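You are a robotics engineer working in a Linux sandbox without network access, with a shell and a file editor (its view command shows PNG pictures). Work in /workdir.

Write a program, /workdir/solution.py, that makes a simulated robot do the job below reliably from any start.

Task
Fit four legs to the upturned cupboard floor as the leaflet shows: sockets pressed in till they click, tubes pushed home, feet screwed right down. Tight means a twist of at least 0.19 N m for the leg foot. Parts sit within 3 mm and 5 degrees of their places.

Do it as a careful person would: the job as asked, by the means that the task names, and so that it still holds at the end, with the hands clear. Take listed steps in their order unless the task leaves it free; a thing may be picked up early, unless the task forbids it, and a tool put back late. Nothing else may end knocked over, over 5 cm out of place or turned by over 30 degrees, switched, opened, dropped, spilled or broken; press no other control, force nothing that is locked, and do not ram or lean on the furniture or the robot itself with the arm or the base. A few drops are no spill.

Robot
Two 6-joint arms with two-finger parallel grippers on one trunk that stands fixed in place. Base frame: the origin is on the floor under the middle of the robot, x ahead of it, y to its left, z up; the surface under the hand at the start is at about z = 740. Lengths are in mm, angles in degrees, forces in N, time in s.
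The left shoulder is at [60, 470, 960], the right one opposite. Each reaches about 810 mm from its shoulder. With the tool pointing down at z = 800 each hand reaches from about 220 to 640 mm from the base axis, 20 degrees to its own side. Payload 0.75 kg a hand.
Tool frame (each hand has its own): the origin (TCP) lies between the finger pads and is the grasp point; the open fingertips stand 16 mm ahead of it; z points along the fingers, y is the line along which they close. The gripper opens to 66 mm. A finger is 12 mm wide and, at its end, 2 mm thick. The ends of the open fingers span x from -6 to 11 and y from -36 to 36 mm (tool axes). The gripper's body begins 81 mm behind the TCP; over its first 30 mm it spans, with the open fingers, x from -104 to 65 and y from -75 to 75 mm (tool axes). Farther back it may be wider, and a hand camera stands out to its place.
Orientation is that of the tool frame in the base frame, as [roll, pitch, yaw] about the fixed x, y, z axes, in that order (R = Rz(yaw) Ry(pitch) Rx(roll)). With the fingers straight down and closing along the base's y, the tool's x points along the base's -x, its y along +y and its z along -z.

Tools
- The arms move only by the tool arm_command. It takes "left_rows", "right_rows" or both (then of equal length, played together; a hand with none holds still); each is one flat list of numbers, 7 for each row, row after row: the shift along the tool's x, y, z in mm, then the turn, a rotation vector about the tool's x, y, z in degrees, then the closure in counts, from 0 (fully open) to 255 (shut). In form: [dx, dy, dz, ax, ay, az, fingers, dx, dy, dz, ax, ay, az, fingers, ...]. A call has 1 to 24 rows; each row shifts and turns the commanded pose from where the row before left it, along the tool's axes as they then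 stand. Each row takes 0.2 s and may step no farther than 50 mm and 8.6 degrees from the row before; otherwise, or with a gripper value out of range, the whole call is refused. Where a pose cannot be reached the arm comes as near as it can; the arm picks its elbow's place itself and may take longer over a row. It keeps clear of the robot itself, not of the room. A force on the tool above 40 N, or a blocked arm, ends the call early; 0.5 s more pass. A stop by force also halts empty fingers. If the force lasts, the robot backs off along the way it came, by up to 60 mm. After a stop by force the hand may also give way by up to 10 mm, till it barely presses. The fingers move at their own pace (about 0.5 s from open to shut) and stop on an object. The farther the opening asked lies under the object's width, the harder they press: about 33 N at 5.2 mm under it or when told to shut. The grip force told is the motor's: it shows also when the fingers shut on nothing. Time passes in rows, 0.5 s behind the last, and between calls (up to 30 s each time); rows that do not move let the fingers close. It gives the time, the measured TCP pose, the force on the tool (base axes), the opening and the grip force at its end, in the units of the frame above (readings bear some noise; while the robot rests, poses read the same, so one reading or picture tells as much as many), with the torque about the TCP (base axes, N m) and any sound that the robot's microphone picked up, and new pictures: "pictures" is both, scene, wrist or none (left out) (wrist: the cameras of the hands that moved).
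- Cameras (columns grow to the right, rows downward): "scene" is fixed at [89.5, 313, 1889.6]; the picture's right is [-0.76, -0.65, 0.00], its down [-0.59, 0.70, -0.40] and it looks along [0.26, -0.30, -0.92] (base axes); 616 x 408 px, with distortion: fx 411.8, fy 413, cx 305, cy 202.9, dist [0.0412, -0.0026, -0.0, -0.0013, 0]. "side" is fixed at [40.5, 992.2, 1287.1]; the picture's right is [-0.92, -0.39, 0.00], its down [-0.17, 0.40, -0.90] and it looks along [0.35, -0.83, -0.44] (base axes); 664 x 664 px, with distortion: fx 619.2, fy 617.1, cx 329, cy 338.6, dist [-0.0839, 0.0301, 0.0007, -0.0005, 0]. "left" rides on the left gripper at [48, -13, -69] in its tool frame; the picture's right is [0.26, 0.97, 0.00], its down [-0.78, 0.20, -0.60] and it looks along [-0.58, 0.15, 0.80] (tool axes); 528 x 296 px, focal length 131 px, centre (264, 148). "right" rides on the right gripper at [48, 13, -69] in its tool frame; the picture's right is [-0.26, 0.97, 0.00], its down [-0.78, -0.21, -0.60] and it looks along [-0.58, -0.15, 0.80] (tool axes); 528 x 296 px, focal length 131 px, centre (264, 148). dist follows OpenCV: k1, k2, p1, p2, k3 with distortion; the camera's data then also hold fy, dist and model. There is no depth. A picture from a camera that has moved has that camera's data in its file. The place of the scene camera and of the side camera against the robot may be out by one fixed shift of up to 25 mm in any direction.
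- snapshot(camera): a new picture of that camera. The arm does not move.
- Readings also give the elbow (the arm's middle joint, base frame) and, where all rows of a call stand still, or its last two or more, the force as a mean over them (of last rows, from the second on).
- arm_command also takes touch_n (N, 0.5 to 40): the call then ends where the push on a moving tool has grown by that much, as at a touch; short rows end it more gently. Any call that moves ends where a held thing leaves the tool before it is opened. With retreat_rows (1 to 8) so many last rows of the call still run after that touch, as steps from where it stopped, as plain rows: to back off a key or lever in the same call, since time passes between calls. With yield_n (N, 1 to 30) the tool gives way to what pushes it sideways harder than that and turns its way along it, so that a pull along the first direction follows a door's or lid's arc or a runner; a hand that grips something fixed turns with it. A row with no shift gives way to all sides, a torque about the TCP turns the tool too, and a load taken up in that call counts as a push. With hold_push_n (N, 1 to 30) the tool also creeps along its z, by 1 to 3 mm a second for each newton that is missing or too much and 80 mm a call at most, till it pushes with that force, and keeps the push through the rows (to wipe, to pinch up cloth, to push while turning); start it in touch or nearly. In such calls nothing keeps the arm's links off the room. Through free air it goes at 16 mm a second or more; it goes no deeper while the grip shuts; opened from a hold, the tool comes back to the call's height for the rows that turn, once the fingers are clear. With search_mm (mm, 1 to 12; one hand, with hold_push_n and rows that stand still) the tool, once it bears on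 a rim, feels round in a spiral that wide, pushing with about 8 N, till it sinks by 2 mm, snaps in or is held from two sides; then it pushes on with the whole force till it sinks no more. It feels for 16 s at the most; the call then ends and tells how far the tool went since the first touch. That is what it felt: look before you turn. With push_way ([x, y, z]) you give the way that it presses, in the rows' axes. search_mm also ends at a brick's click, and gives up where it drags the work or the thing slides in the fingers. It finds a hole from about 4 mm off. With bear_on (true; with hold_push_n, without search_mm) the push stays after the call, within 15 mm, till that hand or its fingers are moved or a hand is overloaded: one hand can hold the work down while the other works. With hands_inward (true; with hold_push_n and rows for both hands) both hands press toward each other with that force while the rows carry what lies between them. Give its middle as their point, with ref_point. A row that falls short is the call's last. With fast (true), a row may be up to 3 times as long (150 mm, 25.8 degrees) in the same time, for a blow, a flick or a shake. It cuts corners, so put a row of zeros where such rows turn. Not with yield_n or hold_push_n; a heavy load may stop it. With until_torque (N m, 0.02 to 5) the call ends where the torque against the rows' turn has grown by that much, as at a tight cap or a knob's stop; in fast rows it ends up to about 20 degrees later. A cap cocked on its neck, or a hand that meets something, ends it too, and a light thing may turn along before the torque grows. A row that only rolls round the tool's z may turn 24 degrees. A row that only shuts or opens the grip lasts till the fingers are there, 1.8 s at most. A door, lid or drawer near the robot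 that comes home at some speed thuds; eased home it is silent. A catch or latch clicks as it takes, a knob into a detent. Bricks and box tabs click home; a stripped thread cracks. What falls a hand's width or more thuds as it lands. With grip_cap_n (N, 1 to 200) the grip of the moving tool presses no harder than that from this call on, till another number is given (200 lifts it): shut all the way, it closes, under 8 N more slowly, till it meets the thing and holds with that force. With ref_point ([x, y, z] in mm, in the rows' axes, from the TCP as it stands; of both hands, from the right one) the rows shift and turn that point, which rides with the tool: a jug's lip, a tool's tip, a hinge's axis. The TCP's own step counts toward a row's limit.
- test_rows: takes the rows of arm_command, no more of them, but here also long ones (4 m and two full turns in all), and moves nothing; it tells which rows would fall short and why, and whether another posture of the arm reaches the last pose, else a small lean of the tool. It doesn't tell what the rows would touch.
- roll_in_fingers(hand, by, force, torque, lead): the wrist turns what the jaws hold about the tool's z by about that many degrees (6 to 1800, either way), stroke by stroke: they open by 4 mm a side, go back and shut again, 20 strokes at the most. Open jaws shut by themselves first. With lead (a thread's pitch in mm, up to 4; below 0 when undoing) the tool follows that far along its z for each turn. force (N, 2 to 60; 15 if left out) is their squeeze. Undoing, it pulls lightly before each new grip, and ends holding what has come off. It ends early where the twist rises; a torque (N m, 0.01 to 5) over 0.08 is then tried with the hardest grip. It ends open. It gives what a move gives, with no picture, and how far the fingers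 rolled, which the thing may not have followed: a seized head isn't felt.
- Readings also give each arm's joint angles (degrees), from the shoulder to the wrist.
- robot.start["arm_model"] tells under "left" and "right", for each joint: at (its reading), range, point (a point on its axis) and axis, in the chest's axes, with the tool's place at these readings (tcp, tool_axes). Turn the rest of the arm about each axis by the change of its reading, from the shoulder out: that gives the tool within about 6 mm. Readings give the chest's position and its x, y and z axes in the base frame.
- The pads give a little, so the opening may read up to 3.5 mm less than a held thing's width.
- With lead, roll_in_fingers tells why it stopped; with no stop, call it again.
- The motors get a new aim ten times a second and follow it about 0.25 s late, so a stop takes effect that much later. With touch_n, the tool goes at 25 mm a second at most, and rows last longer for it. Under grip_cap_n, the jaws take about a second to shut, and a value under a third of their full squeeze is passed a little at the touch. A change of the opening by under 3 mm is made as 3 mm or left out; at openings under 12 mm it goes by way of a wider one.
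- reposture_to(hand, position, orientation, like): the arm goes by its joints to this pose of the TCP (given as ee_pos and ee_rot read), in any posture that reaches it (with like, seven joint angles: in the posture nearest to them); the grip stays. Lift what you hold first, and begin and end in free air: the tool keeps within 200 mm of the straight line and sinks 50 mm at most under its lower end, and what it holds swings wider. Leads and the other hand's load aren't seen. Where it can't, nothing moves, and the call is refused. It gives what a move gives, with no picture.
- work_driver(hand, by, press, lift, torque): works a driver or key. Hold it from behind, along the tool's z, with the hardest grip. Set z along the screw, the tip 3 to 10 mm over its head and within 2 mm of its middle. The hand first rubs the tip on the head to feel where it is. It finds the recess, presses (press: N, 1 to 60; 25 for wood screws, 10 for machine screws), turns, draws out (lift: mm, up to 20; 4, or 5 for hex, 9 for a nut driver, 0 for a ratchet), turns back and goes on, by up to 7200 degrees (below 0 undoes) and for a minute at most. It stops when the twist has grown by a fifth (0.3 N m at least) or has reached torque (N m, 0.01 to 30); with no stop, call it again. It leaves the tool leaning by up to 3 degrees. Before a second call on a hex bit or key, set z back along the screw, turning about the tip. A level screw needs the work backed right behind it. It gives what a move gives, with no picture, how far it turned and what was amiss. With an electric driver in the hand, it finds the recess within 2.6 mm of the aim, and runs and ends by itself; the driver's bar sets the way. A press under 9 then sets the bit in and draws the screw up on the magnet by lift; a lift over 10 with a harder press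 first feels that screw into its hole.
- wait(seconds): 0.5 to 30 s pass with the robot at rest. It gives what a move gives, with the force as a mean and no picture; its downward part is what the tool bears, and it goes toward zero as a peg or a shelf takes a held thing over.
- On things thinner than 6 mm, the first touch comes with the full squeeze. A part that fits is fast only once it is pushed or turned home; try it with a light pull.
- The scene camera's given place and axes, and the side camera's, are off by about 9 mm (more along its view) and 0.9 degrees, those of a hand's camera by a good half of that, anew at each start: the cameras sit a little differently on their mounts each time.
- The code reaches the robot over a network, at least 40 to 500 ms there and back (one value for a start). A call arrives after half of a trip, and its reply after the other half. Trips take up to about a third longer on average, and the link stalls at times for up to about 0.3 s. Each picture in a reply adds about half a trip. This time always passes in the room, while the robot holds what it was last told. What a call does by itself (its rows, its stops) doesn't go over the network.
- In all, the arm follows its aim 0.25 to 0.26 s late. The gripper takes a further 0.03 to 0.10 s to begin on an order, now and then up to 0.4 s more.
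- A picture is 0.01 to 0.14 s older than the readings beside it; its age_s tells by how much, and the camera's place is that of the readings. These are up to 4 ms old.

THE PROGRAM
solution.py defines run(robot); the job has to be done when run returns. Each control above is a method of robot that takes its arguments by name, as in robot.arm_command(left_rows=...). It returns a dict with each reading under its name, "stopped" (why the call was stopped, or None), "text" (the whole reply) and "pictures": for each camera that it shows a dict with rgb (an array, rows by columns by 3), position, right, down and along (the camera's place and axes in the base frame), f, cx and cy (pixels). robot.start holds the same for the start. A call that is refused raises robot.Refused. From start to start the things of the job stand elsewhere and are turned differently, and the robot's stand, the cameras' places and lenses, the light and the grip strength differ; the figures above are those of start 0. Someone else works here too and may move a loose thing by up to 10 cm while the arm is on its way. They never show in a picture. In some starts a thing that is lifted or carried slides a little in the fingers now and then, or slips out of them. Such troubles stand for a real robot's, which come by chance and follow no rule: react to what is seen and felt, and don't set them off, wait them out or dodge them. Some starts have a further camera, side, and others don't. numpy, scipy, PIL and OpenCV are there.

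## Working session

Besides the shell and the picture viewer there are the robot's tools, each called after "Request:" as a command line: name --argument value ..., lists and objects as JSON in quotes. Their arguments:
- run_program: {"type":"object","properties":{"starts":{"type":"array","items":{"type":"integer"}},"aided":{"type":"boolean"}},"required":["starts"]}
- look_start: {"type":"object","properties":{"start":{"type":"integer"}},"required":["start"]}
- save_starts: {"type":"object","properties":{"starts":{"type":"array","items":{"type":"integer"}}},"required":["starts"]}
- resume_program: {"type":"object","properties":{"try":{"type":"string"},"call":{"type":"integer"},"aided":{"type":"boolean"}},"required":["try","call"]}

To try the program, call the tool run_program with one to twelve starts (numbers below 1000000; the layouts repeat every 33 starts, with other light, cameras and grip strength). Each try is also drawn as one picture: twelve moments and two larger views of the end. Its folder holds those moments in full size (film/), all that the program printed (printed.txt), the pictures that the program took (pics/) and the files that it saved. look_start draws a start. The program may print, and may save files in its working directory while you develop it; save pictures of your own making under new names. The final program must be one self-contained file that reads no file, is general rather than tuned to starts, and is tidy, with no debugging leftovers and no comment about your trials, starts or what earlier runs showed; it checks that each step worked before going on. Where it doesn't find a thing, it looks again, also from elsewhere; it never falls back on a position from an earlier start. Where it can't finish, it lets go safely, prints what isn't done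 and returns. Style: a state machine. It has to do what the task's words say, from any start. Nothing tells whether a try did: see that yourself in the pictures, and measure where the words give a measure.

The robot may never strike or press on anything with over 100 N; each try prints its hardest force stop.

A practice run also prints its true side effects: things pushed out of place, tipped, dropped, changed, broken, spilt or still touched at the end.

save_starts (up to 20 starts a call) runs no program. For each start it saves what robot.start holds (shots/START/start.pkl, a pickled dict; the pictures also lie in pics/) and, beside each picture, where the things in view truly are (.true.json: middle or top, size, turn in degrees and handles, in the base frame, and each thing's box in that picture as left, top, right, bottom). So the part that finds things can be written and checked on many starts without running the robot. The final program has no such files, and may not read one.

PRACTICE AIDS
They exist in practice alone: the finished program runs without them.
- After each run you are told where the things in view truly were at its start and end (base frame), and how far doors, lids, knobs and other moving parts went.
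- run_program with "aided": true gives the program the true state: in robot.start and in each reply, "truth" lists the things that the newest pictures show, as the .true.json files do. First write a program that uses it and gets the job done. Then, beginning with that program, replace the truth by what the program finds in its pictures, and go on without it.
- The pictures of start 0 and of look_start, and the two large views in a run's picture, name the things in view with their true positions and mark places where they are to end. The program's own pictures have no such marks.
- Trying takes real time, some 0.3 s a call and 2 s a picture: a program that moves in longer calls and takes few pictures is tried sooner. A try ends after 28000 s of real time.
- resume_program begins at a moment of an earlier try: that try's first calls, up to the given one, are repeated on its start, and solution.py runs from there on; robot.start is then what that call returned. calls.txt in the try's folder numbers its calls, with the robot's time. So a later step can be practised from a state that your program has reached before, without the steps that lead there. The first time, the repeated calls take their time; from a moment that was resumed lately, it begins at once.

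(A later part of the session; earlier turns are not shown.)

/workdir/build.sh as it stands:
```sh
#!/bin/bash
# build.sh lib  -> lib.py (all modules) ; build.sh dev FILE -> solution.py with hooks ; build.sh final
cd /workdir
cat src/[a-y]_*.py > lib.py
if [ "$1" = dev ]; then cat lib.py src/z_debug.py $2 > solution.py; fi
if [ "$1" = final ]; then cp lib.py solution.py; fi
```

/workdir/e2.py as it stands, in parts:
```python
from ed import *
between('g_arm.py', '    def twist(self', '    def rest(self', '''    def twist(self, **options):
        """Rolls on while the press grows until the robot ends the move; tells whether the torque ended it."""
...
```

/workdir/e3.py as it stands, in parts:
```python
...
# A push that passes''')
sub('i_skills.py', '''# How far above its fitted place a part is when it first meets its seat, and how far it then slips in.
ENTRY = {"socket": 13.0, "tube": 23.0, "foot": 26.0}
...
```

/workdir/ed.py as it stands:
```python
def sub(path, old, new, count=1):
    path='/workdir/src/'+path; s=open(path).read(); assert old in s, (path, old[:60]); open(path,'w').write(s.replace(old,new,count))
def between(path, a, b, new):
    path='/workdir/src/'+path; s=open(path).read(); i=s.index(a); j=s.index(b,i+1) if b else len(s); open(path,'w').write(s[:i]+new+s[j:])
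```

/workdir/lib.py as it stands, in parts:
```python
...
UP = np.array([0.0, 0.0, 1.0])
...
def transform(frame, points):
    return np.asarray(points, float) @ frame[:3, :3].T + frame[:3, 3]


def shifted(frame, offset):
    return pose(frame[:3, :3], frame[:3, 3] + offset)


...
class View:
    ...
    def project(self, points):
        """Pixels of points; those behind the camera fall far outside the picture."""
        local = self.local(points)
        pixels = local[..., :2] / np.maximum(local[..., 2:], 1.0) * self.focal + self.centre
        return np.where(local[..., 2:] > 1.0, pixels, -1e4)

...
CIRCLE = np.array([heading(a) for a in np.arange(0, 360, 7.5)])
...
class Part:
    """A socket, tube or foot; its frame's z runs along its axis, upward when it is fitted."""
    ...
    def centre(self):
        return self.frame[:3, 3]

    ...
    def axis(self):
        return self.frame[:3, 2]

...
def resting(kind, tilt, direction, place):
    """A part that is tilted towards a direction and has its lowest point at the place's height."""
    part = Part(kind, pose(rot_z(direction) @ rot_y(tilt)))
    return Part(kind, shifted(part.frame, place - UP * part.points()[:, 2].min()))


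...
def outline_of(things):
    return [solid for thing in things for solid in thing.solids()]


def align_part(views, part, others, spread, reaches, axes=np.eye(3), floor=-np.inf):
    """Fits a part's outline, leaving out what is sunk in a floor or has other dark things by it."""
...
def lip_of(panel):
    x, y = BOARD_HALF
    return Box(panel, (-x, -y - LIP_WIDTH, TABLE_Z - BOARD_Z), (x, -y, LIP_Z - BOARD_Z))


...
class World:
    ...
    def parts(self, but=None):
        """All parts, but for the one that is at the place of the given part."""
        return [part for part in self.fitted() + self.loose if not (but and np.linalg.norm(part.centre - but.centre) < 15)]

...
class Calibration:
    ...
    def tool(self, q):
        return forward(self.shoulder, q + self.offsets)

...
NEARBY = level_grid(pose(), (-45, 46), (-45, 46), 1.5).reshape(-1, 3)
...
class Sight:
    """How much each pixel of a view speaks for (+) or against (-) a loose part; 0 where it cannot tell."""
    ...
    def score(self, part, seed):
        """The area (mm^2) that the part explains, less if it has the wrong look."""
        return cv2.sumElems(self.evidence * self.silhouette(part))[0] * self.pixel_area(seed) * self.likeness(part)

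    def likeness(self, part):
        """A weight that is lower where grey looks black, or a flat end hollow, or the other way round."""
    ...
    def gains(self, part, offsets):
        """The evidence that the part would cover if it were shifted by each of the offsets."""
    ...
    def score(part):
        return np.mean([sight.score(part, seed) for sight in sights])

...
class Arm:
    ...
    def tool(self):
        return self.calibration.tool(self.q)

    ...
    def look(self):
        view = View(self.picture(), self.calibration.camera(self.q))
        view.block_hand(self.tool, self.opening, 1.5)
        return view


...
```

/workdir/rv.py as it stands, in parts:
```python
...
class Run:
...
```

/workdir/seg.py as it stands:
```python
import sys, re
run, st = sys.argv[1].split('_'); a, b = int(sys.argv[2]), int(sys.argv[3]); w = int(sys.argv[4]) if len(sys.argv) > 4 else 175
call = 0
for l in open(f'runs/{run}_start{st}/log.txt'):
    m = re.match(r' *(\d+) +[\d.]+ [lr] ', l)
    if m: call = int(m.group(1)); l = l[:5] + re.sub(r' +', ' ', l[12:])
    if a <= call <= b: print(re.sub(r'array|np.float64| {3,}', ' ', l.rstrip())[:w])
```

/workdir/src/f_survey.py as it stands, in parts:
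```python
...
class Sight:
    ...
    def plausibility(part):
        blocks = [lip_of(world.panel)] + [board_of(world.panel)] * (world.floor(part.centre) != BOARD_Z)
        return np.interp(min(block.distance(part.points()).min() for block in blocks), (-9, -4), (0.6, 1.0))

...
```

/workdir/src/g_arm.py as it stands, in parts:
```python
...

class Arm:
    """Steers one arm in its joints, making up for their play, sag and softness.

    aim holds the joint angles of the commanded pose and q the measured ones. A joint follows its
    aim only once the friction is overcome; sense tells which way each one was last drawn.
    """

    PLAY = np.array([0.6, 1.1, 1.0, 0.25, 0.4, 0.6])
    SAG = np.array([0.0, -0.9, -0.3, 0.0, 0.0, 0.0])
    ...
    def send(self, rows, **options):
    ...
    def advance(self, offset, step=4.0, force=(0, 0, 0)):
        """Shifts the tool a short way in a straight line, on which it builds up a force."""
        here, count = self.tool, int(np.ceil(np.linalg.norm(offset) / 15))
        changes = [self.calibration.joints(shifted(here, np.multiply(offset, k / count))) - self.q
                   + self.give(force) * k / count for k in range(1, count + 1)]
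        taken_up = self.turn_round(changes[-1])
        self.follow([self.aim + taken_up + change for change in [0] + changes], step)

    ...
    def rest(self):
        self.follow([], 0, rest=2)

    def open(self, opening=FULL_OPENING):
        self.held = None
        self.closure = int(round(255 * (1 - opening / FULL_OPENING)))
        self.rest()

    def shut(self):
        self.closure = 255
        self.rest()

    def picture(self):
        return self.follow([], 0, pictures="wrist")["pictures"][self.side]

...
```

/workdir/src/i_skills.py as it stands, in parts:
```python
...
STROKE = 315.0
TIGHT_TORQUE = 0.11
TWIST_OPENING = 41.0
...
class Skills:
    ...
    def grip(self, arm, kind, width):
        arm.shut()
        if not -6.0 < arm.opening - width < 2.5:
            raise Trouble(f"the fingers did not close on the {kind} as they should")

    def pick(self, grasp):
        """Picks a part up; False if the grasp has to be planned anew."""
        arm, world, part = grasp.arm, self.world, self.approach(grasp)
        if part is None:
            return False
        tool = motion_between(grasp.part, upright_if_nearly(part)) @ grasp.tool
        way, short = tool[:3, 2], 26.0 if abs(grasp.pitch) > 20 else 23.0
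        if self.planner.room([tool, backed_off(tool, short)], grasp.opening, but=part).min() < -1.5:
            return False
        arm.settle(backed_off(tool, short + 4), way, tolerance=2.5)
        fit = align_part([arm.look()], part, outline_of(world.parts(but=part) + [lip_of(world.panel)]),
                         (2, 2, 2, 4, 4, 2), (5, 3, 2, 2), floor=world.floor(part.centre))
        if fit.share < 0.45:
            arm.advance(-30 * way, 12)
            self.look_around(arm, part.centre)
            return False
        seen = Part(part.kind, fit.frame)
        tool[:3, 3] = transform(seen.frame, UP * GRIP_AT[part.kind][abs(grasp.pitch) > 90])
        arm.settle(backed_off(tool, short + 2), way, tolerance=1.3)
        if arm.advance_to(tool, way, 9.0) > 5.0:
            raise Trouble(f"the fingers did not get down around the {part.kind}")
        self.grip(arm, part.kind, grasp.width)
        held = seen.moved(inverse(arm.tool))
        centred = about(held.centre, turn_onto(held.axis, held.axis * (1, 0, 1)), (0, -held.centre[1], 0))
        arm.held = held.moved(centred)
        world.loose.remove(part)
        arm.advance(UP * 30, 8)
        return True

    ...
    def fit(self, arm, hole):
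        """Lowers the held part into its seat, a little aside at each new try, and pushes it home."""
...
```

View /workdir/v/a.png

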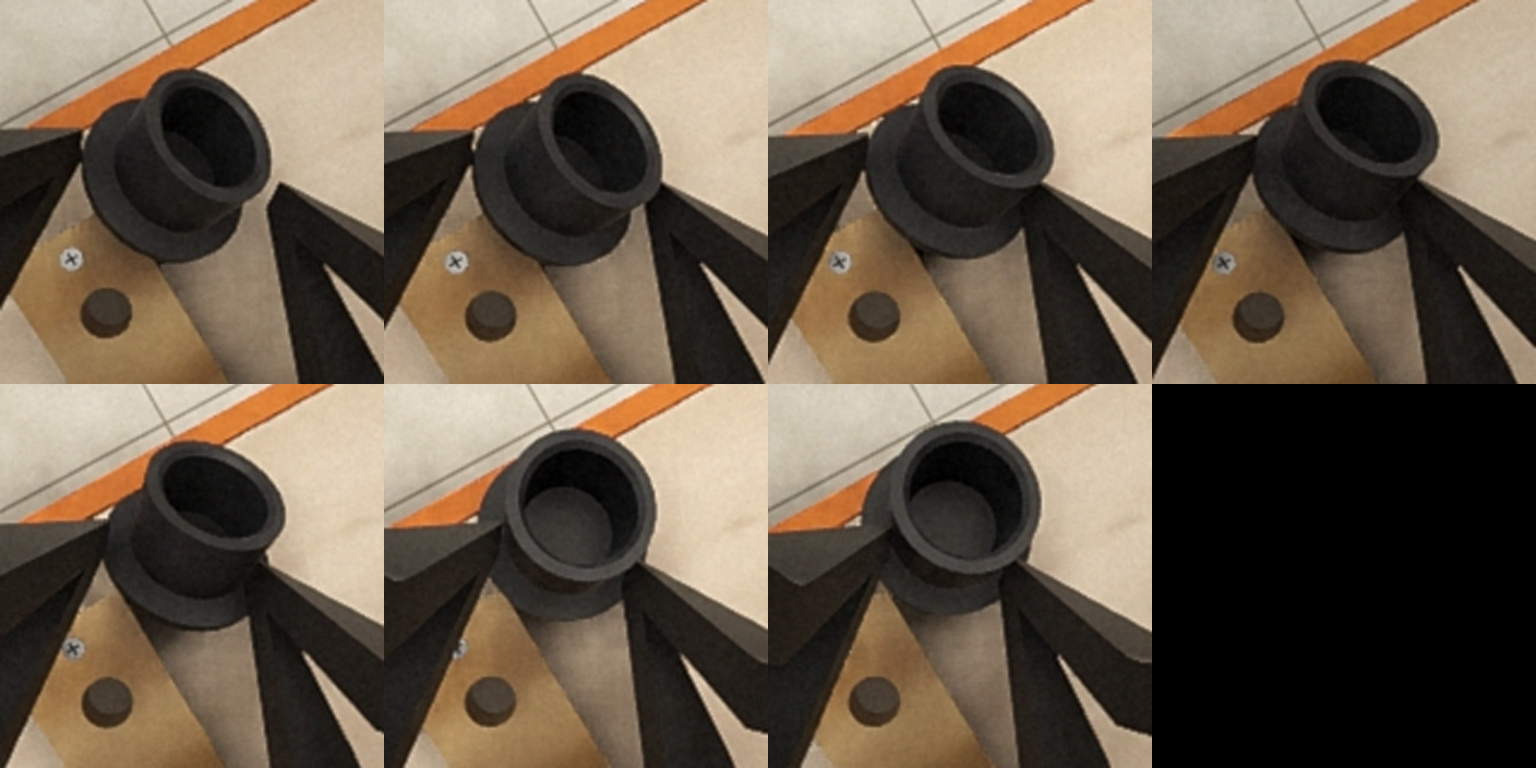

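```bash
cd /workdir && sed -n '/^def rest_poses\|^# Finding the loose\|^# The ways/,$p' src/f_survey.py | head -5; sed -n '1,400p' src/f_survey.py | sed -n '/loose parts/,$p' | head -175
```

```text
# The ways in which a part can rest: kind, tilt, number of directions tried, and how readily it is believed.
RESTING = [("socket", 0, 1, 1.0), ("socket", 30, 8, 0.96), ("socket", 111, 8, 0.88), ("socket", 180, 1, 0.9),
           ("tube", 0, 1, 1.0), ("tube", 90, 24, 0.9), ("tube", 180, 1, 0.9),
           ("foot", 0, 1, 1.0), ("foot", 78, 8, 0.9), ("foot", 180, 1, 0.9)]
NEARBY = level_grid(pose(), (-45, 46), (-45, 46), 1.5).reshape(-1, 3)
# Finding loose parts
# ---------------------------------------------------------------------------------------------

# The ways in which a part can rest: kind, tilt, number of directions tried, and how readily it is believed.
RESTING = [("socket", 0, 1, 1.0), ("socket", 30, 8, 0.96), ("socket", 111, 8, 0.88), ("socket", 180, 1, 0.9),
           ("tube", 0, 1, 1.0), ("tube", 90, 24, 0.9), ("tube", 180, 1, 0.9),
           ("foot", 0, 1, 1.0), ("foot", 78, 8, 0.9), ("foot", 180, 1, 0.9)]
NEARBY = level_grid(pose(), (-45, 46), (-45, 46), 1.5).reshape(-1, 3)


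def darkness(view, plain):
    """How much darker each pixel is than the smooth brightness of the plain surfaces."""
    y, x = (np.indices(view.size) - view.centre[::-1, None, None]) / view.size[1]
    basis = np.stack([np.ones_like(x), x, y, x * x + y * y, (x * x + y * y) ** 2], -1)
    terms, red = basis[plain][::7], view.log[..., 0][plain][::7]
    bright = red >= np.percentile(red, 35)
    for _ in range(5):
        weights = np.linalg.solve(terms[bright].T @ terms[bright] + np.diag([0, 1, 1, 0.03, 0.03]),
                                  terms[bright].T @ red[bright])
        bright = red - terms @ weights > -0.15
    return basis @ weights - view.log[..., 0]


def visible(view, part):
    """The share of a part that is in the picture and not behind the hand."""
    return np.mean(view.sample(view.blocked, view.project(part.points()), 1.0) == 0)


class Sight:
    """How much each pixel of a view speaks for (+) or against (-) a loose part; 0 where it cannot tell."""

    def __init__(self, view, world):
        self.view, self.world = view, world
        board, lip = board_of(world.panel), lip_of(world.panel)
        wood = view.mask(outline_of([board] + world.racks)) > 0
        top = (view.mask([world.table] + board.solids()) > 0) & (view.mask(outline_of(world.leaflets)) == 0)
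        self.telling = (view.blocked | view.mask(outline_of([lip] + world.fitted()), grow=2)) == 0
        self.dark, self.evidence = np.zeros(view.size), np.zeros(view.size, np.float32)
        bare = top & self.telling & ~wood
        if bare.sum() < 300:
            self.telling[:] = False
            return
        self.dark = darkness(view, top & self.telling)
        warmth = view.log[..., 0] - view.log[..., 2]
        cool = np.median(warmth[bare & (self.dark <= np.median(self.dark[bare]) + 0.1)]) - warmth
        evidence = np.clip((self.dark + 2 * np.clip(cool, -0.4, 0.2) - np.where(wood, 0.2, 0.4)) / 0.2, -1.5, 1)
        self.evidence[self.telling] = np.where(top, evidence, np.minimum(evidence, 0.2) / 2)[self.telling]

    def sharpness(self, points):
        """Pixels per mm at these points; 0 where they are not seen."""
        seen = self.view.sample(self.telling.astype(np.uint8), self.view.project(points), 0.0)
        return seen * self.view.focal[0] / np.linalg.norm(points - self.view.eye, axis=-1)

    def silhouette(self, part):
        floor = self.world.floor(part.centre)
        return self.view.mask([np.maximum(solid, (-np.inf, -np.inf, floor)) for solid in part.solids()])

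    def pixel_area(self, point):
        local = self.view.local((*point[:2], LIP_Z))
        return max(local[2], 1.0) ** 3 / np.linalg.norm(local) / self.view.focal[0] ** 2

    def score(self, part, seed):
        """The area (mm^2) that the part explains, less if it has the wrong look."""
        return cv2.sumElems(self.evidence * self.silhouette(part))[0] * self.pixel_area(seed) * self.likeness(part)

    def likeness(self, part):
        """A weight that is lower where grey looks black, or a flat end hollow, or the other way round."""
        facing = part.axis @ unit(self.view.eye - part.centre)
        end = UP * SHAPES[part.kind][-1, 2] * np.sign(facing) * (1.0 if abs(facing) > 0.6 else 0.3)
        disc = np.vstack([CIRCLE[::3] * radius for radius in (3, 6, 9, 12)])
        shades = self.view.from_above(self.dark, transform(part.frame, disc + end))
        if not np.isfinite(shades).all():
            return 0.9
        light, middle, deep = np.percentile(shades, (10, 50, 95))
        if part.kind == "tube":
            return np.interp(middle, (0.65, 1.0), (1.0, 0.7))
        weight = np.interp(middle, (0.5, 0.8), (0.7, 1.0))
        if abs(facing) < 0.6:
            return weight * 0.95
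        hollow = np.interp(deep - light, (0.08, 0.2), (0.0, 1.0))
        opening_seen = (facing > 0) == (part.kind == "socket")
        return weight * (0.85 + 0.15 * (hollow if opening_seen else 1 - hollow))

    def gains(self, part, offsets):
        """The evidence that the part would cover if it were shifted by each of the offsets."""
        mask = self.silhouette(part)
        x, y, width, height = cv2.boundingRect(mask)
        if not width:
            return 0.0
        shifts = np.clip(self.view.project(part.centre + offsets) - self.view.project(part.centre), -60, 60)
        pad = int(np.abs(shifts).max()) + 2
        window = np.pad(self.evidence, pad)[y:y + height + 2 * pad, x:x + width + 2 * pad]
        match = cv2.matchTemplate(window, mask[y:y + height, x:x + width].astype(np.float32), cv2.TM_CCORR)
        return self.view.sample(match, shifts + pad) * self.pixel_area(part.centre)

    def erase(self, part):
        np.minimum(self.evidence, 0, out=self.evidence, where=self.view.mask(part.solids(), grow=1) > 0)


def guesses_at(world, seed):
    """Parts in all resting poses at the seed, each with the belief that it gets."""
    floor = world.floor(seed)
    for kind, tilt, count, belief in RESTING:
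        sunk = floor == RACK_Z and tilt == 0 and kind != "foot"
        for direction in np.arange(count) * 360 / count:
            yield resting(kind, tilt, direction, np.array([*seed[:2], TABLE_Z if sunk else floor])), belief
    for part in world.loose:
        if np.linalg.norm((part.centre - seed)[:2]) < 45:
            yield part, 1.08


def explain(sights, world, seed):
    """The part that best explains the patch at the seed, and the area that it explains."""
    def slide(part, distance):
        offsets = NEARBY[np.linalg.norm(NEARBY, axis=1) <= distance]
        gains = sum(sight.gains(part, offsets) for sight in sights) - np.linalg.norm(offsets, axis=1)
        return Part(part.kind, shifted(part.frame, offsets[np.argmax(gains)]))

    def score(part):
        return np.mean([sight.score(part, seed) for sight in sights])

    def plausibility(part):
        blocks = [lip_of(world.panel)] + [board_of(world.panel)] * (world.floor(part.centre) != BOARD_Z)
        return np.interp(min(block.distance(part.points()).min() for block in blocks), (-9, -4), (0.6, 1.0))

    guesses = [(slide(part, 45 if part.kind == "tube" else 20), belief) for part, belief in guesses_at(world, seed)]
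    guesses.sort(key=lambda guess: -guess[1] * plausibility(guess[0]) * score(guess[0]))
    results = []
    for part, belief in guesses[:6]:
        tilt = 8.0 if 10 < part.tilt < 170 else 2.0
        fit = align_part([sight.view for sight in sights], slide(part, 10), outline_of([lip_of(world.panel)]),
                         (tilt, tilt, tilt, 5, 5, 2), (5, 4, 3, 2), floor=world.floor(part.centre))
        part = Part(part.kind, fit.frame)
        results.append((part, belief * plausibility(part) * (0.7 + 0.3 * fit.share) * score(part)))
    return max(results, key=lambda result: result[1])


def find_parts(views, world, middle, radius):
    """Explains the dark patches within a radius by loose parts, the plainest patch first."""
    sights = [Sight(view, world) for view in views]
    grid = level_grid(pose(None, (*middle[:2], LIP_Z - 5)), (-radius, radius), (-radius, radius), 4.0)
    untried = (np.linalg.norm((grid - middle)[..., :2], axis=-1) < radius) & (world.inside_table(grid) > -25)
    points = grid[untried]
    pixels, weights = [s.view.project(points) for s in sights], np.array([s.sharpness(points) ** 2 for s in sights])
    found, level, inside = [], np.zeros(untried.shape), untried.copy()
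    while len(found) < 16:
        layers = [sight.view.sample(sight.evidence, at, 0.0) for sight, at in zip(sights, pixels)]
        level[inside] = np.clip(np.sum(weights * layers, 0) / (weights.sum(0) + 1e-3), -0.3, 1)
        strength = np.where(untried, cv2.GaussianBlur(level, (0, 0), 2.2), 0)
        if strength.max() < 0.35:
            break
        seed = grid[np.unravel_index(np.argmax(strength), strength.shape)]
        untried &= np.linalg.norm(grid - seed, axis=-1) > 15
        around = seed + np.vstack([CIRCLE[::4] * 35, CIRCLE[::4] * 20 + UP * 60])
        sharpness = [np.mean(values) * np.mean(values > 0) ** 3 for values in (s.sharpness(around) for s in sights)]
        part, area = explain([sights[k] for k in np.argsort(sharpness)[-3:] if sharpness[k] >= 0.5 * max(sharpness)], world, seed)
        if area > 600 and all(other.distance(part.centre) > 8 for other in found):
            found.append(part)
            for sight in sights:
                sight.erase(part)
    return found


def update_parts(views, world, middle, radius):
    """Replaces what is known of the loose parts within a radius by what the views show plainly."""
    def seen(part):
        return max(visible(view, part) for view in views)

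    found = [part for part in find_parts(views, world, middle, radius + 25) if seen(part) > 0.7]
    world.loose = found + [part for part in world.loose
                           if (np.linalg.norm((part.centre - middle)[:2]) > radius or seen(part) < 0.8)
                           and all(other.distance(part.centre) > 8 for other in found)]
```

```bash
cd /workdir && sed -n '/^class Edges/,/^def panel_edges/p' src/c_view.py
```

```text
class Edges:
    """Points of a model's outline; across each normal the picture's channel should rise."""
    points: np.ndarray
    normals: np.ndarray
    channel: np.ndarray

    @staticmethod
    def along(view, points, tangents, uphill, channel, busy):
        """Keeps those of the points that are in plain sight; uphill is a direction in the picture."""
        pixels = view.project(points)
        direction = view.project(points + 0.1 * tangents) - pixels
        normals = unit(np.stack([-direction[:, 1], direction[:, 0]], -1))
        normals *= np.sign(np.sum(normals * uphill, -1, keepdims=True))
        keep = (view.sample(busy, pixels, 1.0) == 0) & (np.abs(normals).sum(-1) > 0)
        return Edges(points[keep], normals[keep], np.full(keep.sum(), channel))

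    @staticmethod
    def join(pieces):
        return Edges(*(np.concatenate(column) for column in
                       zip(*((e.points, e.normals, e.channel) for e in pieces))))

    def only(self, keep):
        return Edges(self.points[keep], self.normals[keep], self.channel[keep])


@dataclass
class Fit:
    """A fitted pose, the share of the outline that the pictures confirm, and its information."""
    frame: np.ndarray
    found: int
    share: float
    information: np.ndarray


def find_steps(view, edges, reach):
    """For each outline point the pixel of the clearest rise within reach, and whether there is one."""
    pixels = view.project(edges.points)
    offsets = np.arange(-reach - 1.5, reach + 1.51, 0.5)
    lines = pixels[:, None] + edges.normals[:, None] * offsets[None, :, None]
    values = view.cues(edges, lines)
    rise = np.nan_to_num(values[:, 4:] - values[:, :-4], nan=-1.0)
    offsets = offsets[2:-2]
    peak = np.argmax(rise * (1 - 0.4 * (offsets / (reach + 1)) ** 2), axis=1)
    inner = np.clip(peak, 1, len(offsets) - 2)
    rows = np.arange(len(peak))
    before, top, after = (rise[rows, inner + k] for k in (-1, 0, 1))
    shift = offsets[inner] + np.clip(0.25 * (before - after) / np.minimum(before - 2 * top + after, -1e-6), -0.5, 0.5)
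    return pixels + edges.normals * (shift[:, None] + BLUR_BIAS), (peak == inner) & (top > 0.06)


def align(views, outline, frame, pivot, spread, reaches, axes=np.eye(3)):
    """Moves a model until its outline lies on the pictures' edges.

    outline(view, frame) gives the model's Edges. The model may turn about the pivot and shift by
    about spread (degrees about, then mm along the axes).
    """
    scale = np.kron(np.eye(2), axes.T) / np.asarray(spread, float)[:, None]
    prior = scale.T @ scale
    twist = np.zeros(6)
    errors, expected, information = np.zeros(0), 0, np.zeros((6, 6))
    for reach in reaches:
        motion = about(pivot, from_rotvec(twist[:3]), twist[3:])
        slopes, errors, expected = [np.zeros((0, 6))], [np.zeros(0)], 0
        for view in views:
            edges = outline(view, motion @ frame)
            if not len(edges.points):
                continue
            expected += len(edges.points)
            steps, found = find_steps(view, edges, reach)
            edges, steps = edges.only(found), steps[found]
            local = view.local(edges.points)
            across = edges.normals * view.focal / local[:, 2:]
            pull = np.c_[across, -np.sum(across * local[:, :2], 1) / local[:, 2]] @ view.camera[:3, :3].T
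            slopes.append(np.c_[np.radians(np.cross(edges.points - pivot - twist[3:], pull)), pull])
            errors.append(np.sum((steps - view.project(edges.points)) * edges.normals, 1))
        slopes, errors = np.vstack(slopes), np.concatenate(errors)
        change = np.zeros(6)
        for width in np.array([0.6, 0.4, 0.25, 0.2, 0.2]) * max(reach, 2.5):
            weights = 1 / (1 + ((errors - slopes @ change) / width) ** 2)
            information = (slopes.T * weights) @ slopes
            change = np.linalg.solve(information + prior, (slopes.T * weights) @ errors - prior @ twist)
        twist = twist + change
        errors = errors - slopes @ change
    found = int(np.sum(np.abs(errors) < 1.0))
    return Fit(about(pivot, from_rotvec(twist[:3]), twist[3:]) @ frame, found, found / max(expected, 1), information)


# ---------------------------------------------------------------------------------------------
# The panel
# ---------------------------------------------------------------------------------------------

def panel_edges(view, panel, busy):
```

```bash
cd /workdir && cat > t30.py <<'EOF'
from rv import *
import lib
r=Run('039_start26'); ims=[]
for c in (185,188):
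    job,arm,v=r.look(c); w=job.world
    part=min(w.loose,key=lambda p:np.linalg.norm(p.centre-(362,485,761)))
    az=lambda p:np.degrees(np.arctan2(p.axis[1],p.axis[0]))
    print(c,'believed',part.centre,part.tilt,az(part),'tool',np.degrees(np.arctan2(-arm.tool[1,2],-arm.tool[0,2])),'y az',np.degrees(np.arctan2(arm.tool[1,1],arm.tool[0,1])))
    others=outline_of(w.parts(but=part)+[lip_of(w.panel)]); best=[]
    for d in range(-90,31,15):
        g=resting('socket',29,d,np.array([*part.centre[:2],740.]))
        f=align_part([v],g,others,(1,1,30,5,5,2),(6,5,3,2,2),floor=740); p=Part('socket',f.frame)
        print(d,p.centre.round(1),round(p.tilt,1),round(az(p)),f.found,round(f.share,2)); best.append((f.share,d,p))
    for p in (part,max(best)[2]):
        im=cv2.resize(cv2.imread(v.info['file']),None,fx=6,fy=6,interpolation=cv2.INTER_CUBIC); im=(255*(im/255.)**.6).astype(np.uint8)
        for rad,z in ((20,20.5),(15,20.5),(29,-2.5),(20,-2.5)):
            for q in v.project(transform(p.frame,CIRCLE*rad+UP*z)): cv2.circle(im,tuple(((q+.5)*6).astype(int)),1,(0,255,255),-1)
        x,y=(v.project(p.centre)*6).astype(int); ims.append(im[max(0,y-250):y+200,x-220:x+220][:420])
cv2.imwrite('v/a.png',np.hstack(ims))
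EOF
./build.sh lib; python3 t30.py
```

```text
185 believed [361.56 484.19 760.37] 32.76021636676946 -44.039657158144706 tool -44.11852257410974 y az 45.26898484607465
-90 [361.1 484.8 762.1] 29.1 -100 53 0.79
-75 [361.  484.8 762.2] 29.1 -98 57 0.83
-60 [363.1 485.1 762.9] 29.6 -42 58 0.77
-45 [363.  485.  763.1] 29.6 -40 60 0.81
-30 [362.9 485.  763.1] 29.6 -39 57 0.78
-15 [362.9 484.9 763.3] 29.5 -39 58 0.79
0 [362.9 485.  763.2] 29.5 -39 57 0.77
15 [362.8 485.1 762.8] 29.3 -37 52 0.78
30 [361.6 486.7 760.3] 29.0 37 26 0.38
188 believed [362.67 485.13 761.83] 35.31751918808953 -40.413139216883145 tool -40.312045734166674 y az 46.532958517386085
-90 [360.9 484.9 762. ] 28.9 -87 44 0.64
-75 [360.9 484.9 762. ] 28.9 -87 45 0.65
-60 [362.9 484.8 763.7] 29.2 -41 50 0.7
-45 [362.9 484.8 763.7] 29.2 -41 50 0.7
-30 [362.9 484.8 763.7] 29.2 -40 49 0.69
-15 [363.  484.8 763.8] 29.2 -41 48 0.69
0 [363.  484.8 763.8] 29.2 -40 48 0.69
15 [363.1 485.9 763.2] 29.0 -15 40 0.59
30 [362.3 486.8 760. ] 28.8 65 39 0.53
```

View /workdir/v/a.png

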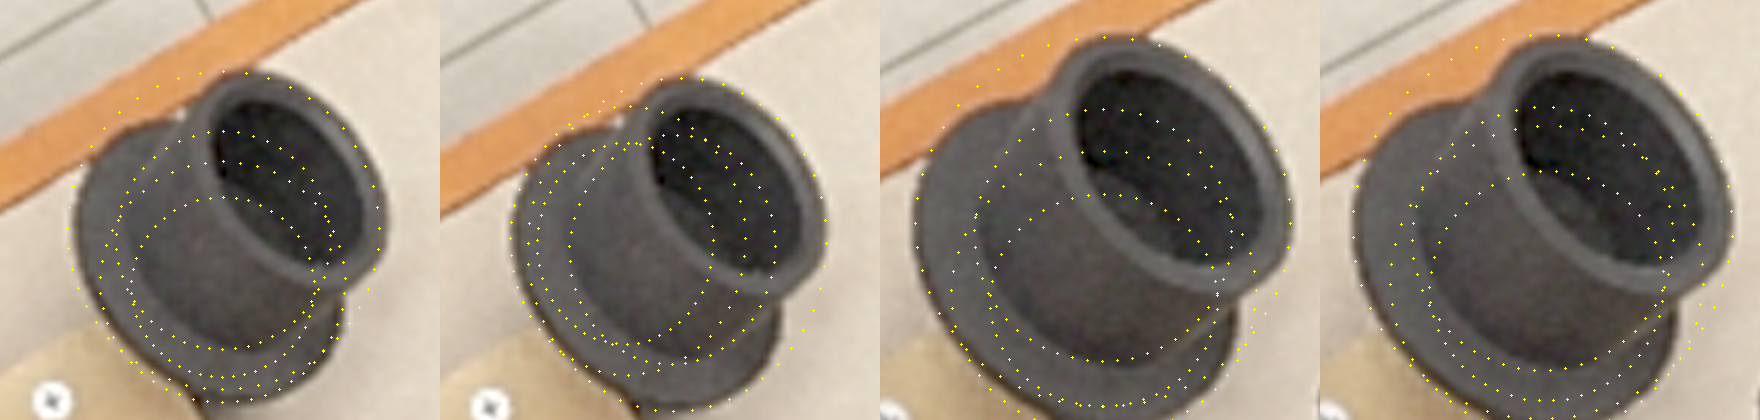

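```bash
cd /workdir && grep -h "align_part" runs/03[239]_*/log.txt | awk '{k=substr($2,1,4); t=$3; gsub(/[t)]/,"",t); key=k (t>10?"T":"U"); a[key]=a[key] " " $5} END{for(k in a) print k, a[k]}' | python3 -c "
import sys
for l in sys.stdin:
    p=l.split(); v=sorted(map(float,p[1:])); print(p[0],len(v),v[:14], 'median',v[len(v)//2])"; sed -n '/^class View/,/^@dataclass/p' src/c_view.py | sed -n '1,200p' | grep -n "def \|log\b" ; sed -n '/def cues/,/^$/p' src/c_view.py; grep -n "^RED\|^BLUR\|WARM" src/c_view.py
```

```text
sockT 19 [0.68, 0.92, 0.92, 0.94, 0.94, 0.95, 0.95, 0.96, 0.96, 0.97, 0.97, 0.98, 0.99, 0.99] median 0.97
sockU 117 [0.84, 0.9, 0.91, 0.94, 0.97, 0.98, 0.98, 0.98, 0.98, 0.98, 0.98, 0.98, 0.99, 0.99] median 1.0
tubeT 9 [0.56, 0.59, 0.62, 0.66, 0.71, 0.8, 0.83, 0.85, 0.86] median 0.71
tubeU 126 [0.62, 0.62, 0.63, 0.65, 0.68, 0.7, 0.75, 0.78, 0.78, 0.78, 0.79, 0.82, 0.82, 0.82] median 0.96
footT 2 [0.98, 1.0] median 1.0
footU 67 [0.0, 0.83, 0.85, 0.91, 0.91, 0.91, 0.95, 0.97, 0.98, 0.98, 0.98, 0.98, 1.0, 1.0] median 1.0
4:    def __init__(self, picture, camera):
17:        self.log = np.log(self.rgb + 4.0)
22:    def eye(self):
25:    def local(self, points):
28:    def project(self, points):
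34:    def rays(self, pixels):
38:    def sample(self, image, pixels, outside=np.nan):
41:    def cues(self, edges, pixels):
48:    def paint(self, mask, corners, value=1):
61:    def mask(self, solids, grow=0):
68:    def block_hand(self, tool, opening, margin):
72:    def from_above(self, image, grid):
79:def level_grid(frame, x_range, y_range, step):
85:def best_match(layers, grid, template, angles, allowed=None):
    def cues(self, edges, pixels):
        """For each outline point, the values of its own channel at the pixels given for it."""
        values = np.zeros(pixels.shape[:-1])
        for index, image in enumerate(self.channels):
            values[edges.channel == index] = self.sample(image, pixels[edges.channel == index])
        return values

7:RED, YELLOW = 0, 1
10:BLUR_BIAS = 0.3
```

```bash
cd /workdir && cat > t31.py <<'EOF'
from rv import *
import lib
r=Run('039_start26'); ims=[]
az=lambda p:np.degrees(np.arctan2(p.axis[1],p.axis[0]))
for c in (185,188):
    job,arm,v=r.look(c); w=job.world; S=Sight(v,w); seed=np.array([360,486,771.])
    others=outline_of([lip_of(w.panel)]); best=[]
    for d in range(0,360,30):
        g=resting('socket',30,d,np.array([*seed[:2],740.]))
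        offs=NEARBY[np.linalg.norm(NEARBY,axis=1)<=20]; g=Part('socket',shifted(g.frame,offs[np.argmax(S.gains(g,offs)-np.linalg.norm(offs,axis=1))]))
        f=align_part([v],g,others,(8,8,8,5,5,2),(5,4,3,2),floor=740); p=Part('socket',f.frame)
        print(d,round(S.score(g,seed)),'->',p.centre.round(1),round(p.tilt,1),round(az(p)),f.found,round(f.share,2),round(S.score(p,seed)),round(S.likeness(p),2))
    ims.append(cv2.resize(np.clip(128+S.evidence*80,0,255).astype(np.uint8)[40:180,190:350],None,fx=4,fy=4,interpolation=0))
cv2.imwrite('v/a.png',np.hstack(ims))
EOF
python3 t31.py
```

```text
0 1545 -> [363.6 486.5 763.1] 24.5 -18 33 0.53 1584 1.0
30 1497 -> [361.5 486.8 761.5] 11.5 45 43 0.61 1629 1.0
60 1550 -> [361.1 486.9 759.9] 29.4 97 71 0.93 1731 1.0
90 1698 -> [361.2 486.8 760. ] 30.1 98 74 0.97 1741 1.0
120 1647 -> [361.2 486.8 760. ] 29.8 98 72 0.95 1734 1.0
150 1489 -> [361.2 486.9 759.8] 29.8 100 73 0.96 1733 1.0
180 1488 -> [360.4 487.1 762.6] 8.2 -124 48 0.63 1620 1.0
210 1533 -> [360.7 484.8 762.6] 27.2 -110 50 0.72 1612 1.0
240 1585 -> [361.1 485.  761.6] 31.1 -104 51 0.76 1629 1.0
270 1667 -> [361.1 484.9 762. ] 29.8 -100 52 0.78 1630 1.0
300 1656 -> [362.8 485.  762.4] 33.7 -42 57 0.81 1635 1.0
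330 1653 -> [362.8 485.1 762.1] 34.3 -40 57 0.83 1642 1.0
0 1562 -> [362.7 486.4 764.6] 17.0 -16 38 0.61 1628 1.0
30 1503 -> [360.8 487.  761.9] 11.8 23 47 0.65 1641 1.0
60 1548 -> [361.1 486.9 760. ] 29.0 97 74 0.99 1730 1.0
90 1689 -> [361.1 486.9 760.2] 29.3 97 74 0.97 1731 1.0
120 1639 -> [361.1 486.9 760.1] 29.4 98 73 0.97 1744 1.0
150 1511 -> [361.1 486.9 760. ] 29.6 98 73 0.97 1745 1.0
180 1490 -> [361.1 486.7 763.2] 6.6 -126 38 0.55 1627 1.0
210 1542 -> [360.7 485.1 762.7] 24.9 -119 37 0.54 1582 1.0
240 1588 -> [361.3 484.6 763.2] 25.7 -92 49 0.68 1645 1.0
270 1662 -> [361.3 484.5 763.3] 26.0 -87 49 0.68 1643 1.0
300 1646 -> [362.9 484.6 763.8] 30.1 -42 49 0.71 1650 1.0
330 1680 -> [362.8 484.8 763.4] 30.5 -39 47 0.68 1666 1.0
```

```bash
cd /workdir && cat > e4.py <<'EOF'
from ed import *
sub('f_survey.py', '''        part = Part(part.kind, fit.frame)
        results.append((part, belief * plausibility(part) * (0.7 + 0.3 * fit.share) * score(part)))''',
'''        part = Part(part.kind, fit.frame)
        if any(other.kind == part.kind and abs(other.tilt - part.tilt) < 12 for other in known_at(world, seed)):
            belief = BELIEF_IN_KNOWN
        results.append((part, belief * plausibility(part) * (0.6 + 0.4 * fit.share) * score(part)))''')
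sub('f_survey.py', '''    for part in world.loose:
        if np.linalg.norm((part.centre - seed)[:2]) < 45:
            yield part, 1.08
''', '''    for part in known_at(world, seed):
        yield part, BELIEF_IN_KNOWN
''')
sub('f_survey.py', '''def guesses_at(''', '''def known_at(world, seed):
    return [part for part in world.loose if np.linalg.norm((part.centre - seed)[:2]) < 45]


def guesses_at(''')
sub('f_survey.py', 'NEARBY = ', 'BELIEF_IN_KNOWN = 1.08\nNEARBY = ')
sub('f_survey.py', 'guesses[:6]', 'guesses[:7]')
between('g_arm.py', '    def open(', '    def picture(', '''    def open(self, opening=FULL_OPENING):
        self.held, self.closure = None, closure_for(opening)
        self.rest()

    def shut(self, width):
        """Closes the fingers in small steps, so that they do not fling a part that they meet askew."""
        steps = [closure_for(opening) for opening in np.arange(self.opening - 4, width - 3, -4)]
        self.closure = 255
        self.send([[0] * 6 + [closure] for closure in [*steps, 255, 255]])

''')
sub('g_arm.py', 'class Arm:', '''def closure_for(opening):
    return int(round(255 * (1 - opening / FULL_OPENING)))


class Arm:''')
sub('i_skills.py', 'arm.shut()', 'arm.shut(width)')
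sub('i_skills.py', '''        if fit.share < 0.45:
            arm.advance(-30''', '''        if fit.share < (0.45 if part.kind == "tube" else 0.75):
            arm.advance(-30''')
sub('i_skills.py', 'TIGHT_TORQUE = 0.11', 'TIGHT_TORQUE = 0.09')
EOF
python3 e4.py; grep -n "^===\|!!!" runs/039_start8/log.txt | cut -d: -f2- | grep -v CHOOSE | sed -n 1,45p | cut -c1-150
```

```text
=== PREPARE call 0 t 0 
=== SURVEY call 51 t 91 
=== SLIDE call 111 t 191 (array([404.6, -30.3]), array([454.6, -30.1]))
=== PICK call 111 t 191 right tube(339.3,-282.0,801.7 t0.0) pitch 0 open 54 -> tube(460.0,-500.0,800.0 t0.0)
=== SLIDE call 119 t 210 (array([404.6, -30.3]), array([458.2, -30.1]))
=== PICK call 119 t 210 right tube(344.5,-277.0,801.9 t178.5) pitch 125 open 50 -> tube(500.0,-560.0,757.0 t90.0)
=== SET_DOWN call 134 t 235 
!!! TROUBLE no posture for setting the tube down
=== RECOVER call 134 t 235 
=== SET_DOWN call 140 t 243 
=== SLIDE call 151 t 263 (array([404.6, -30.3]), array([454.0, -30.0]))
=== PICK call 151 t 263 right tube(282.4,-193.5,799.2 t0.0) pitch 0 open 54 -> tube(460.0,-500.0,800.0 t0.0)
=== SET_DOWN call 168 t 290 
=== SLIDE call 179 t 310 (array([404.6, -30.3]), array([454.0, -30.0]))
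=== PICK call 179 t 310 right tube(362.5,-75.6,776.8 t89.5) pitch 55 open 54 -> tube(560.0,-540.0,800.0 t0.0)
=== SLIDE call 183 t 318 (array([404.6, -30.3]), array([454.0, -30.0]))
=== PICK call 183 t 318 right tube(363.6,-77.8,776.3 t92.0) pitch -45 open 54 -> tube(560.0,-540.0,800.0 t0.0)
=== SET_DOWN call 201 t 348 
=== SLIDE call 215 t 376 (array([404.6, -30.3]), array([454.0, -30.0]))
=== PICK call 232 t 410 left sock(508.2,243.7,760.9 t0.0) pitch 0 open 60 -> hole 2
=== FIT call 247 t 436 
=== PICK call 269 t 472 left sock(418.6,243.6,764.9 t10.9) pitch 0 open 60 -> hole 0
=== FIT call 283 t 496 
=== PICK call 302 t 528 left sock(321.8,289.5,759.8 t25.0) pitch 0 open 60 -> sock(380.0,0.0,778.5 t0.0)
=== PICK call 310 t 538 left sock(323.6,292.4,758.5 t30.7) pitch -30 open 60 -> sock(380.0,-60.0,778.5 t0.0)
=== SET_DOWN call 326 t 562 
=== PICK call 336 t 581 right sock(381.8,-61.0,775.1 t0.0) pitch 0 open 60 -> hole 1
=== FIT call 355 t 612 
=== PICK call 377 t 648 left sock(717.8,291.7,760.5 t0.0) pitch 30 open 60 -> sock(380.0,-60.0,778.5 t0.0)
=== SET_DOWN call 391 t 672 
=== PICK call 403 t 695 right sock(383.6,-63.2,777.3 t0.0) pitch 0 open 60 -> hole 3
=== FIT call 421 t 723 
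=== PICK call 440 t 755 right tube(519.4,-390.9,797.5 t0.0) pitch 0 open 54 -> hole 3
=== FIT call 454 t 779 
=== PICK call 478 t 818 right tube(461.1,-500.5,799.0 t0.0) pitch 0 open 54 -> hole 1
=== FIT call 491 t 840 
=== PICK call 513 t 874 right tube(566.8,-542.6,794.7 t0.0) pitch 0 open 54 -> tube(380.0,0.0,818.0 t0.0)
=== SET_DOWN call 530 t 901 
=== PICK call 545 t 932 left tube(381.7,3.9,814.3 t0.0) pitch 0 open 54 -> hole 0
=== FIT call 565 t 965 
!!! TROUBLE the tube does not go into its seat
=== RECOVER call 665 t 1145 
=== SET_DOWN call 671 t 1152 
=== PICK call 682 t 1172 left tube(463.9,360.6,798.9 t0.0) pitch 0 open 54 -> hole 2
=== FIT call 696 t 1191 
```

```bash
cd /workdir && grep -n "calibrate\|raised" runs/039_start8/log.txt | cut -c1-330; python3 seg.py 039_8 556 592 170
```

```text
40:       calibrate 2.9s (array([ 0.0, -0.2, -0.2, -0.3,  2.3,  0.7,  0.0,  0.0, -3.6, -0.2, -0.0,  0.0, -0.2,  1.6, -7.6]), array([453.8, -30.4, 758.0]), np.float64(0.09), 10)
73:       calibrate 4.3s (array([ 0.1,  0.0,  0.0,  0.5,  0.7, -1.5, -1.3, -0.5,  1.0, -0.5,  0.2, -0.0, -1.2, -4.5,  4.8]), array([454.6, -30.1, 758.0]), np.float64(0.18), 9)
86:       raised 0.0s 1.02
125:       raised 0.0s -0.78
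 556 l hook<settle P 383.2 -0.1 883.4 z 0.2 -0.1 q6 4 F 1.4 -3.4 1.6 M 0.12 e [ 0.1 -0.5 -0.9 0.0 0.4 0.1] g 53.7
 557 l trim<settle P 381.1 0.7 883.3 z -0.4 0.2 q6 4 F -3.2 4.2 0.6 M 0.06 e [ 0.1 -0.5 -0.9 -0.1 0.3 0.0] g 53.7
 558 l advance<advance_to P 383.1 -1.8 878.6 z -0.3 -0.2 q6 4 F 1.5 -2.6 2.7 M 0.05 e [ 0.0 -1.1 0.7 -0.0 -0.7 -0.0] g 53.7
 559 l trim<advance_to P 381.2 0.1 876.2 z -0.7 0.3 q6 4 F -0.3 -0.2 1.1 M 0.05 e [ 0.1 -1.1 0.2 -0.1 -0.2 -0.0] g 53.7
 560 l advance<advance_to P 381.7 -0.1 871.5 z -0.6 0.1 q6 4 F 1.8 -4.3 3.3 M 0.03 e [ 0.0 -1.0 0.3 -0.1 -0.7 -0.1] g 53.7
 561 l advance<advance_to P 381.7 -0.2 865.0 z -0.5 -0.0 q6 4 F 2.3 -2.2 3.4 M 0.05 e [ 0.0 -0.7 0.2 -0.1 -0.6 0.1] g 53.7
 562 l advance<advance_to P 382.3 -0.9 861.3 z -0.4 -0.1 q6 4 F 1.1 -1.7 3.7 M 0.04 e [ 0.0 -0.9 0.7 -0.0 -0.9 0.0] g 53.7
 563 l advance<advance_to P 382.5 -1.0 854.3 z -0.4 -0.1 q6 4 F 0.5 -1.2 2.9 M 0.03 e [ 0.0 -0.9 0.7 -0.0 -0.8 0.0] g 53.7
 564 l rest<shut P 382.5 -0.7 852.5 z -0.3 -0.0 q6 4 F 3.8 -5.6 5.8 M -0.01 e [ 0.1 -0.9 0.3 -0.2 -0.4 0.0] g 32.5
 565 l advance<pick P 381.9 -0.8 877.8 z -0.7 0.4 q6 4 F 1.2 -0.5 -4.5 M -0.04 e [ 0.1 -2.8 -0.1 -0.1 -0.5 -0.0] g 32.5
=== FIT call 565 t 965
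 566 l travel<go P 311.8 114.1 910.8 z 0.5 -1.1 q6 1 F 5.7 -9.8 -0.2 M -0.15 e [ 0.2 -1.3 -0.0 0.2 -0.7 -0.5] g 32.5
 567 l look<see_target P 311.8 114.2 910.9 z 0.5 -1.1 q6 1 F 5.7 -7.9 -1.2 M -0.11 e [ 0.1 -1.3 -0.0 0.2 -0.8 -0.5] g 32.5
 TRUE tube(317,117,877.0 t179 y-52) sock(320,115,766.5 t1 y-151) pane(406,-40,758.0 t0 y-90)
 see_load 0.0s ( ([ 2.0,  0.2, 39.2]),  ([-0.9,  0.4]), 'tube(311.2,115.2,871.7 t0.6)', 'share 0.94')
 see_seat 0.1s (True,  ([314.7, 113.2]), (50, 1.0))
 568 l hook<settle P 316.5 111.0 896.3 z 1.5 -1.3 q6 -0 F -0.1 -0.4 2.1 M 0.14 e [ 0.3 -0.3 -0.1 0.1 -0.1 0.5] g 32.5
 569 l hook<settle P 315.9 113.0 891.9 z 0.8 -0.3 q6 1 F -0.9 0.9 1.7 M 0.04 e [ 0.2 -0.5 -0.2 -0.0 -0.1 0.2] g 32.5
 570 l look<see_target P 315.9 113.1 891.8 z 0.8 -0.3 q6 1 F -1.5 1.6 1.4 M 0.04 e [ 0.2 -0.5 -0.2 -0.0 -0.1 0.2] g 32.5
 TRUE tube(321,116,858.0 t179 y-53) sock(320,115,766.5 t1 y-151) pane(406,-40,758.0 t0 y-90)
 see_load 0.0s ( ([ 1.7,  0.2, 39.0]),  ([-0.1,  0.6]), 'tube(315.7,114.5,852.9 t0.6)', 'share 0.92')
 see_seat 0.1s (True,  ([315.1, 113.5]), (52, 1.0))
 571 l advance<advance_to P 316.1 112.9 889.9 z 0.7 -0.2 q6 1 F -1.6 0.2 1.9 M 0.07 e [ 0.2 -0.5 0.0 -0.0 -0.3 0.2] g 32.5
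 572 l trim<advance_to P 315.9 112.9 889.7 z 0.6 -0.2 q6 1 F -1.2 0.7 1.6 M 0.02 e [ 0.2 -0.5 0.0 -0.3 -0.3 0.1] g 32.5
 573 l advance<advance_to P 316.2 112.7 887.1 z 0.7 -0.3 q6 1 F 0.1 -1.8 2.6 M 0.05 e [ 0.2 -0.4 0.0 -0.3 -0.3 0.1] g 32.5
 574 l trim<advance_to P 314.7 113.1 886.2 z 0.3 -0.2 q6 1 F -0.5 -0.5 2.0 M 0.07 e [ 0.2 -0.5 -0.1 -0.1 -0.1 0.1] g 32.5
 575 l advance<advance_to P 315.4 112.7 882.2 z 0.6 -0.6 q6 1 F 0.3 -1.4 3.3 M 0.05 e [ 0.2 -0.3 -0.3 -0.2 0.0 0.2] g 32.5
 576 l advance<advance_to P 315.5 112.7 879.0 z 0.6 -0.6 q6 1 F 0.9 -1.2 8.2 M 0.03 e [ 0.2 -0.1 -0.1 -0.2 -0.3 0.2] g 32.5
 577 l advance<advance_to P 316.3 111.7 878.7 z 0.9 -0.9 q6 1 F -0.6 -0.1 11.9 M 0.09 e [ 0.1 0.2 0.1 -0.2 -0.5 0.2] g 32.5
 578 l stir<fit P 317.7 110.2 877.6 z 0.9 -1.5 q6 1 F -1.4 2.4 6.8 M -0.04 e [-0.0 0.1 0.1 0.2 0.2 0.0] g 32.3
 579 l advance<advance_to P 317.8 110.2 877.4 z 0.9 -1.5 q6 1 F -3.2 2.6 14.0 M 0.07 e [-0.1 0.5 0.5 0.2 -0.6 0.0] g 32.3
 580 l relax<fit P 317.9 110.1 877.6 z 0.8 -1.4 q6 1 F -1.4 2.4 -0.2 M 0.05 e [-0.1 -1.1 -0.5 -0.2 -0.0 -0.1] g 32.3
 581 l advance<fit P 317.2 110.0 895.3 z 0.6 -1.3 q6 1 F 1.3 0.7 -5.4 M -0.04 e [-0.1 -1.9 -1.2 -0.1 0.4 -0.1] g 32.3
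 582 l hook<settle P 315.1 109.6 898.4 z 1.1 -0.4 q6 -0 F -0.2 -0.3 2.1 M 0.11 e [ 0.3 -0.3 -0.3 -0.0 0.2 0.6] g 32.3
 583 l hook<settle P 315.1 113.7 890.8 z 0.3 0.8 q6 1 F -4.2 2.4 0.2 M 0.09 e [ 0.3 -0.5 -0.5 -0.1 0.0 0.1] g 32.3
 584 l look<see_target P 315.5 114.2 889.9 z 0.1 0.9 q6 1 F -4.2 5.0 0.1 M 0.04 e [ 0.1 -0.7 -0.4 0.0 -0.1 -0.1] g 32.3
 TRUE tube(319,120,856.0 t176 y-51) sock(320,115,765.5 t0 y-151) pane(406,-40,758.0 t0 y-90)
 see_load 0.0s ( ([ 2.4,  0.6, 38.0]),  ([-2.1,  0.8]), 'tube(314.8,117.1,852.0 t2.7)', 'share 1.00')
 see_seat 0.1s (True,  ([314.9, 113.5]), (50, 1.0))
 585 l hook<settle P 314.8 109.0 893.5 z 2.2 -2.0 q6 0 F -0.3 0.1 2.4 M 0.10 e [ 0.3 -0.5 -0.2 0.1 0.3 0.2] g 32.3
 586 l hook<settle P 314.0 113.6 889.8 z 1.3 -0.7 q6 0 F -2.3 1.4 1.5 M 0.11 e [ 0.3 -0.7 -0.0 0.1 -0.4 0.4] g 32.3
 587 l trim<settle P 315.4 111.9 888.7 z 1.8 -1.4 q6 1 F 0.3 -1.1 1.1 M 0.05 e [ 0.2 -0.7 -0.3 0.0 0.2 0.4] g 32.3
 588 l advance<advance_to P 316.0 110.9 887.8 z 2.0 -1.6 q6 0 F 0.8 -1.5 3.3 M 0.07 e [ 0.2 -0.6 -0.1 0.0 0.1 0.4] g 32.3
 589 l trim<advance_to P 314.1 114.0 885.9 z 1.5 -1.0 q6 1 F 0.1 -1.1 1.6 M 0.04 e [ 0.2 -0.6 -0.5 -0.2 0.3 0.3] g 32.3
 590 l advance<advance_to P 315.1 112.9 882.6 z 1.6 -1.5 q6 1 F 0.3 -2.0 2.7 M 0.04 e [ 0.1 -0.4 -0.4 0.0 0.2 0.1] g 32.3
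 591 l advance<advance_to P 315.4 112.6 879.7 z 1.7 -1.6 q6 1 F -2.0 0.2 6.0 M 0.09 e [ 0.1 -0.3 -0.3 0.0 0.1 0.1] g 32.3
 592 l advance<advance_to P 316.7 111.2 879.2 z 2.0 -2.0 q6 1 F 0.3 -1.5 8.9 M 0.08 e [ 0.0 0.0 0.0 0.0 -0.1 0.0] g 32.3
```

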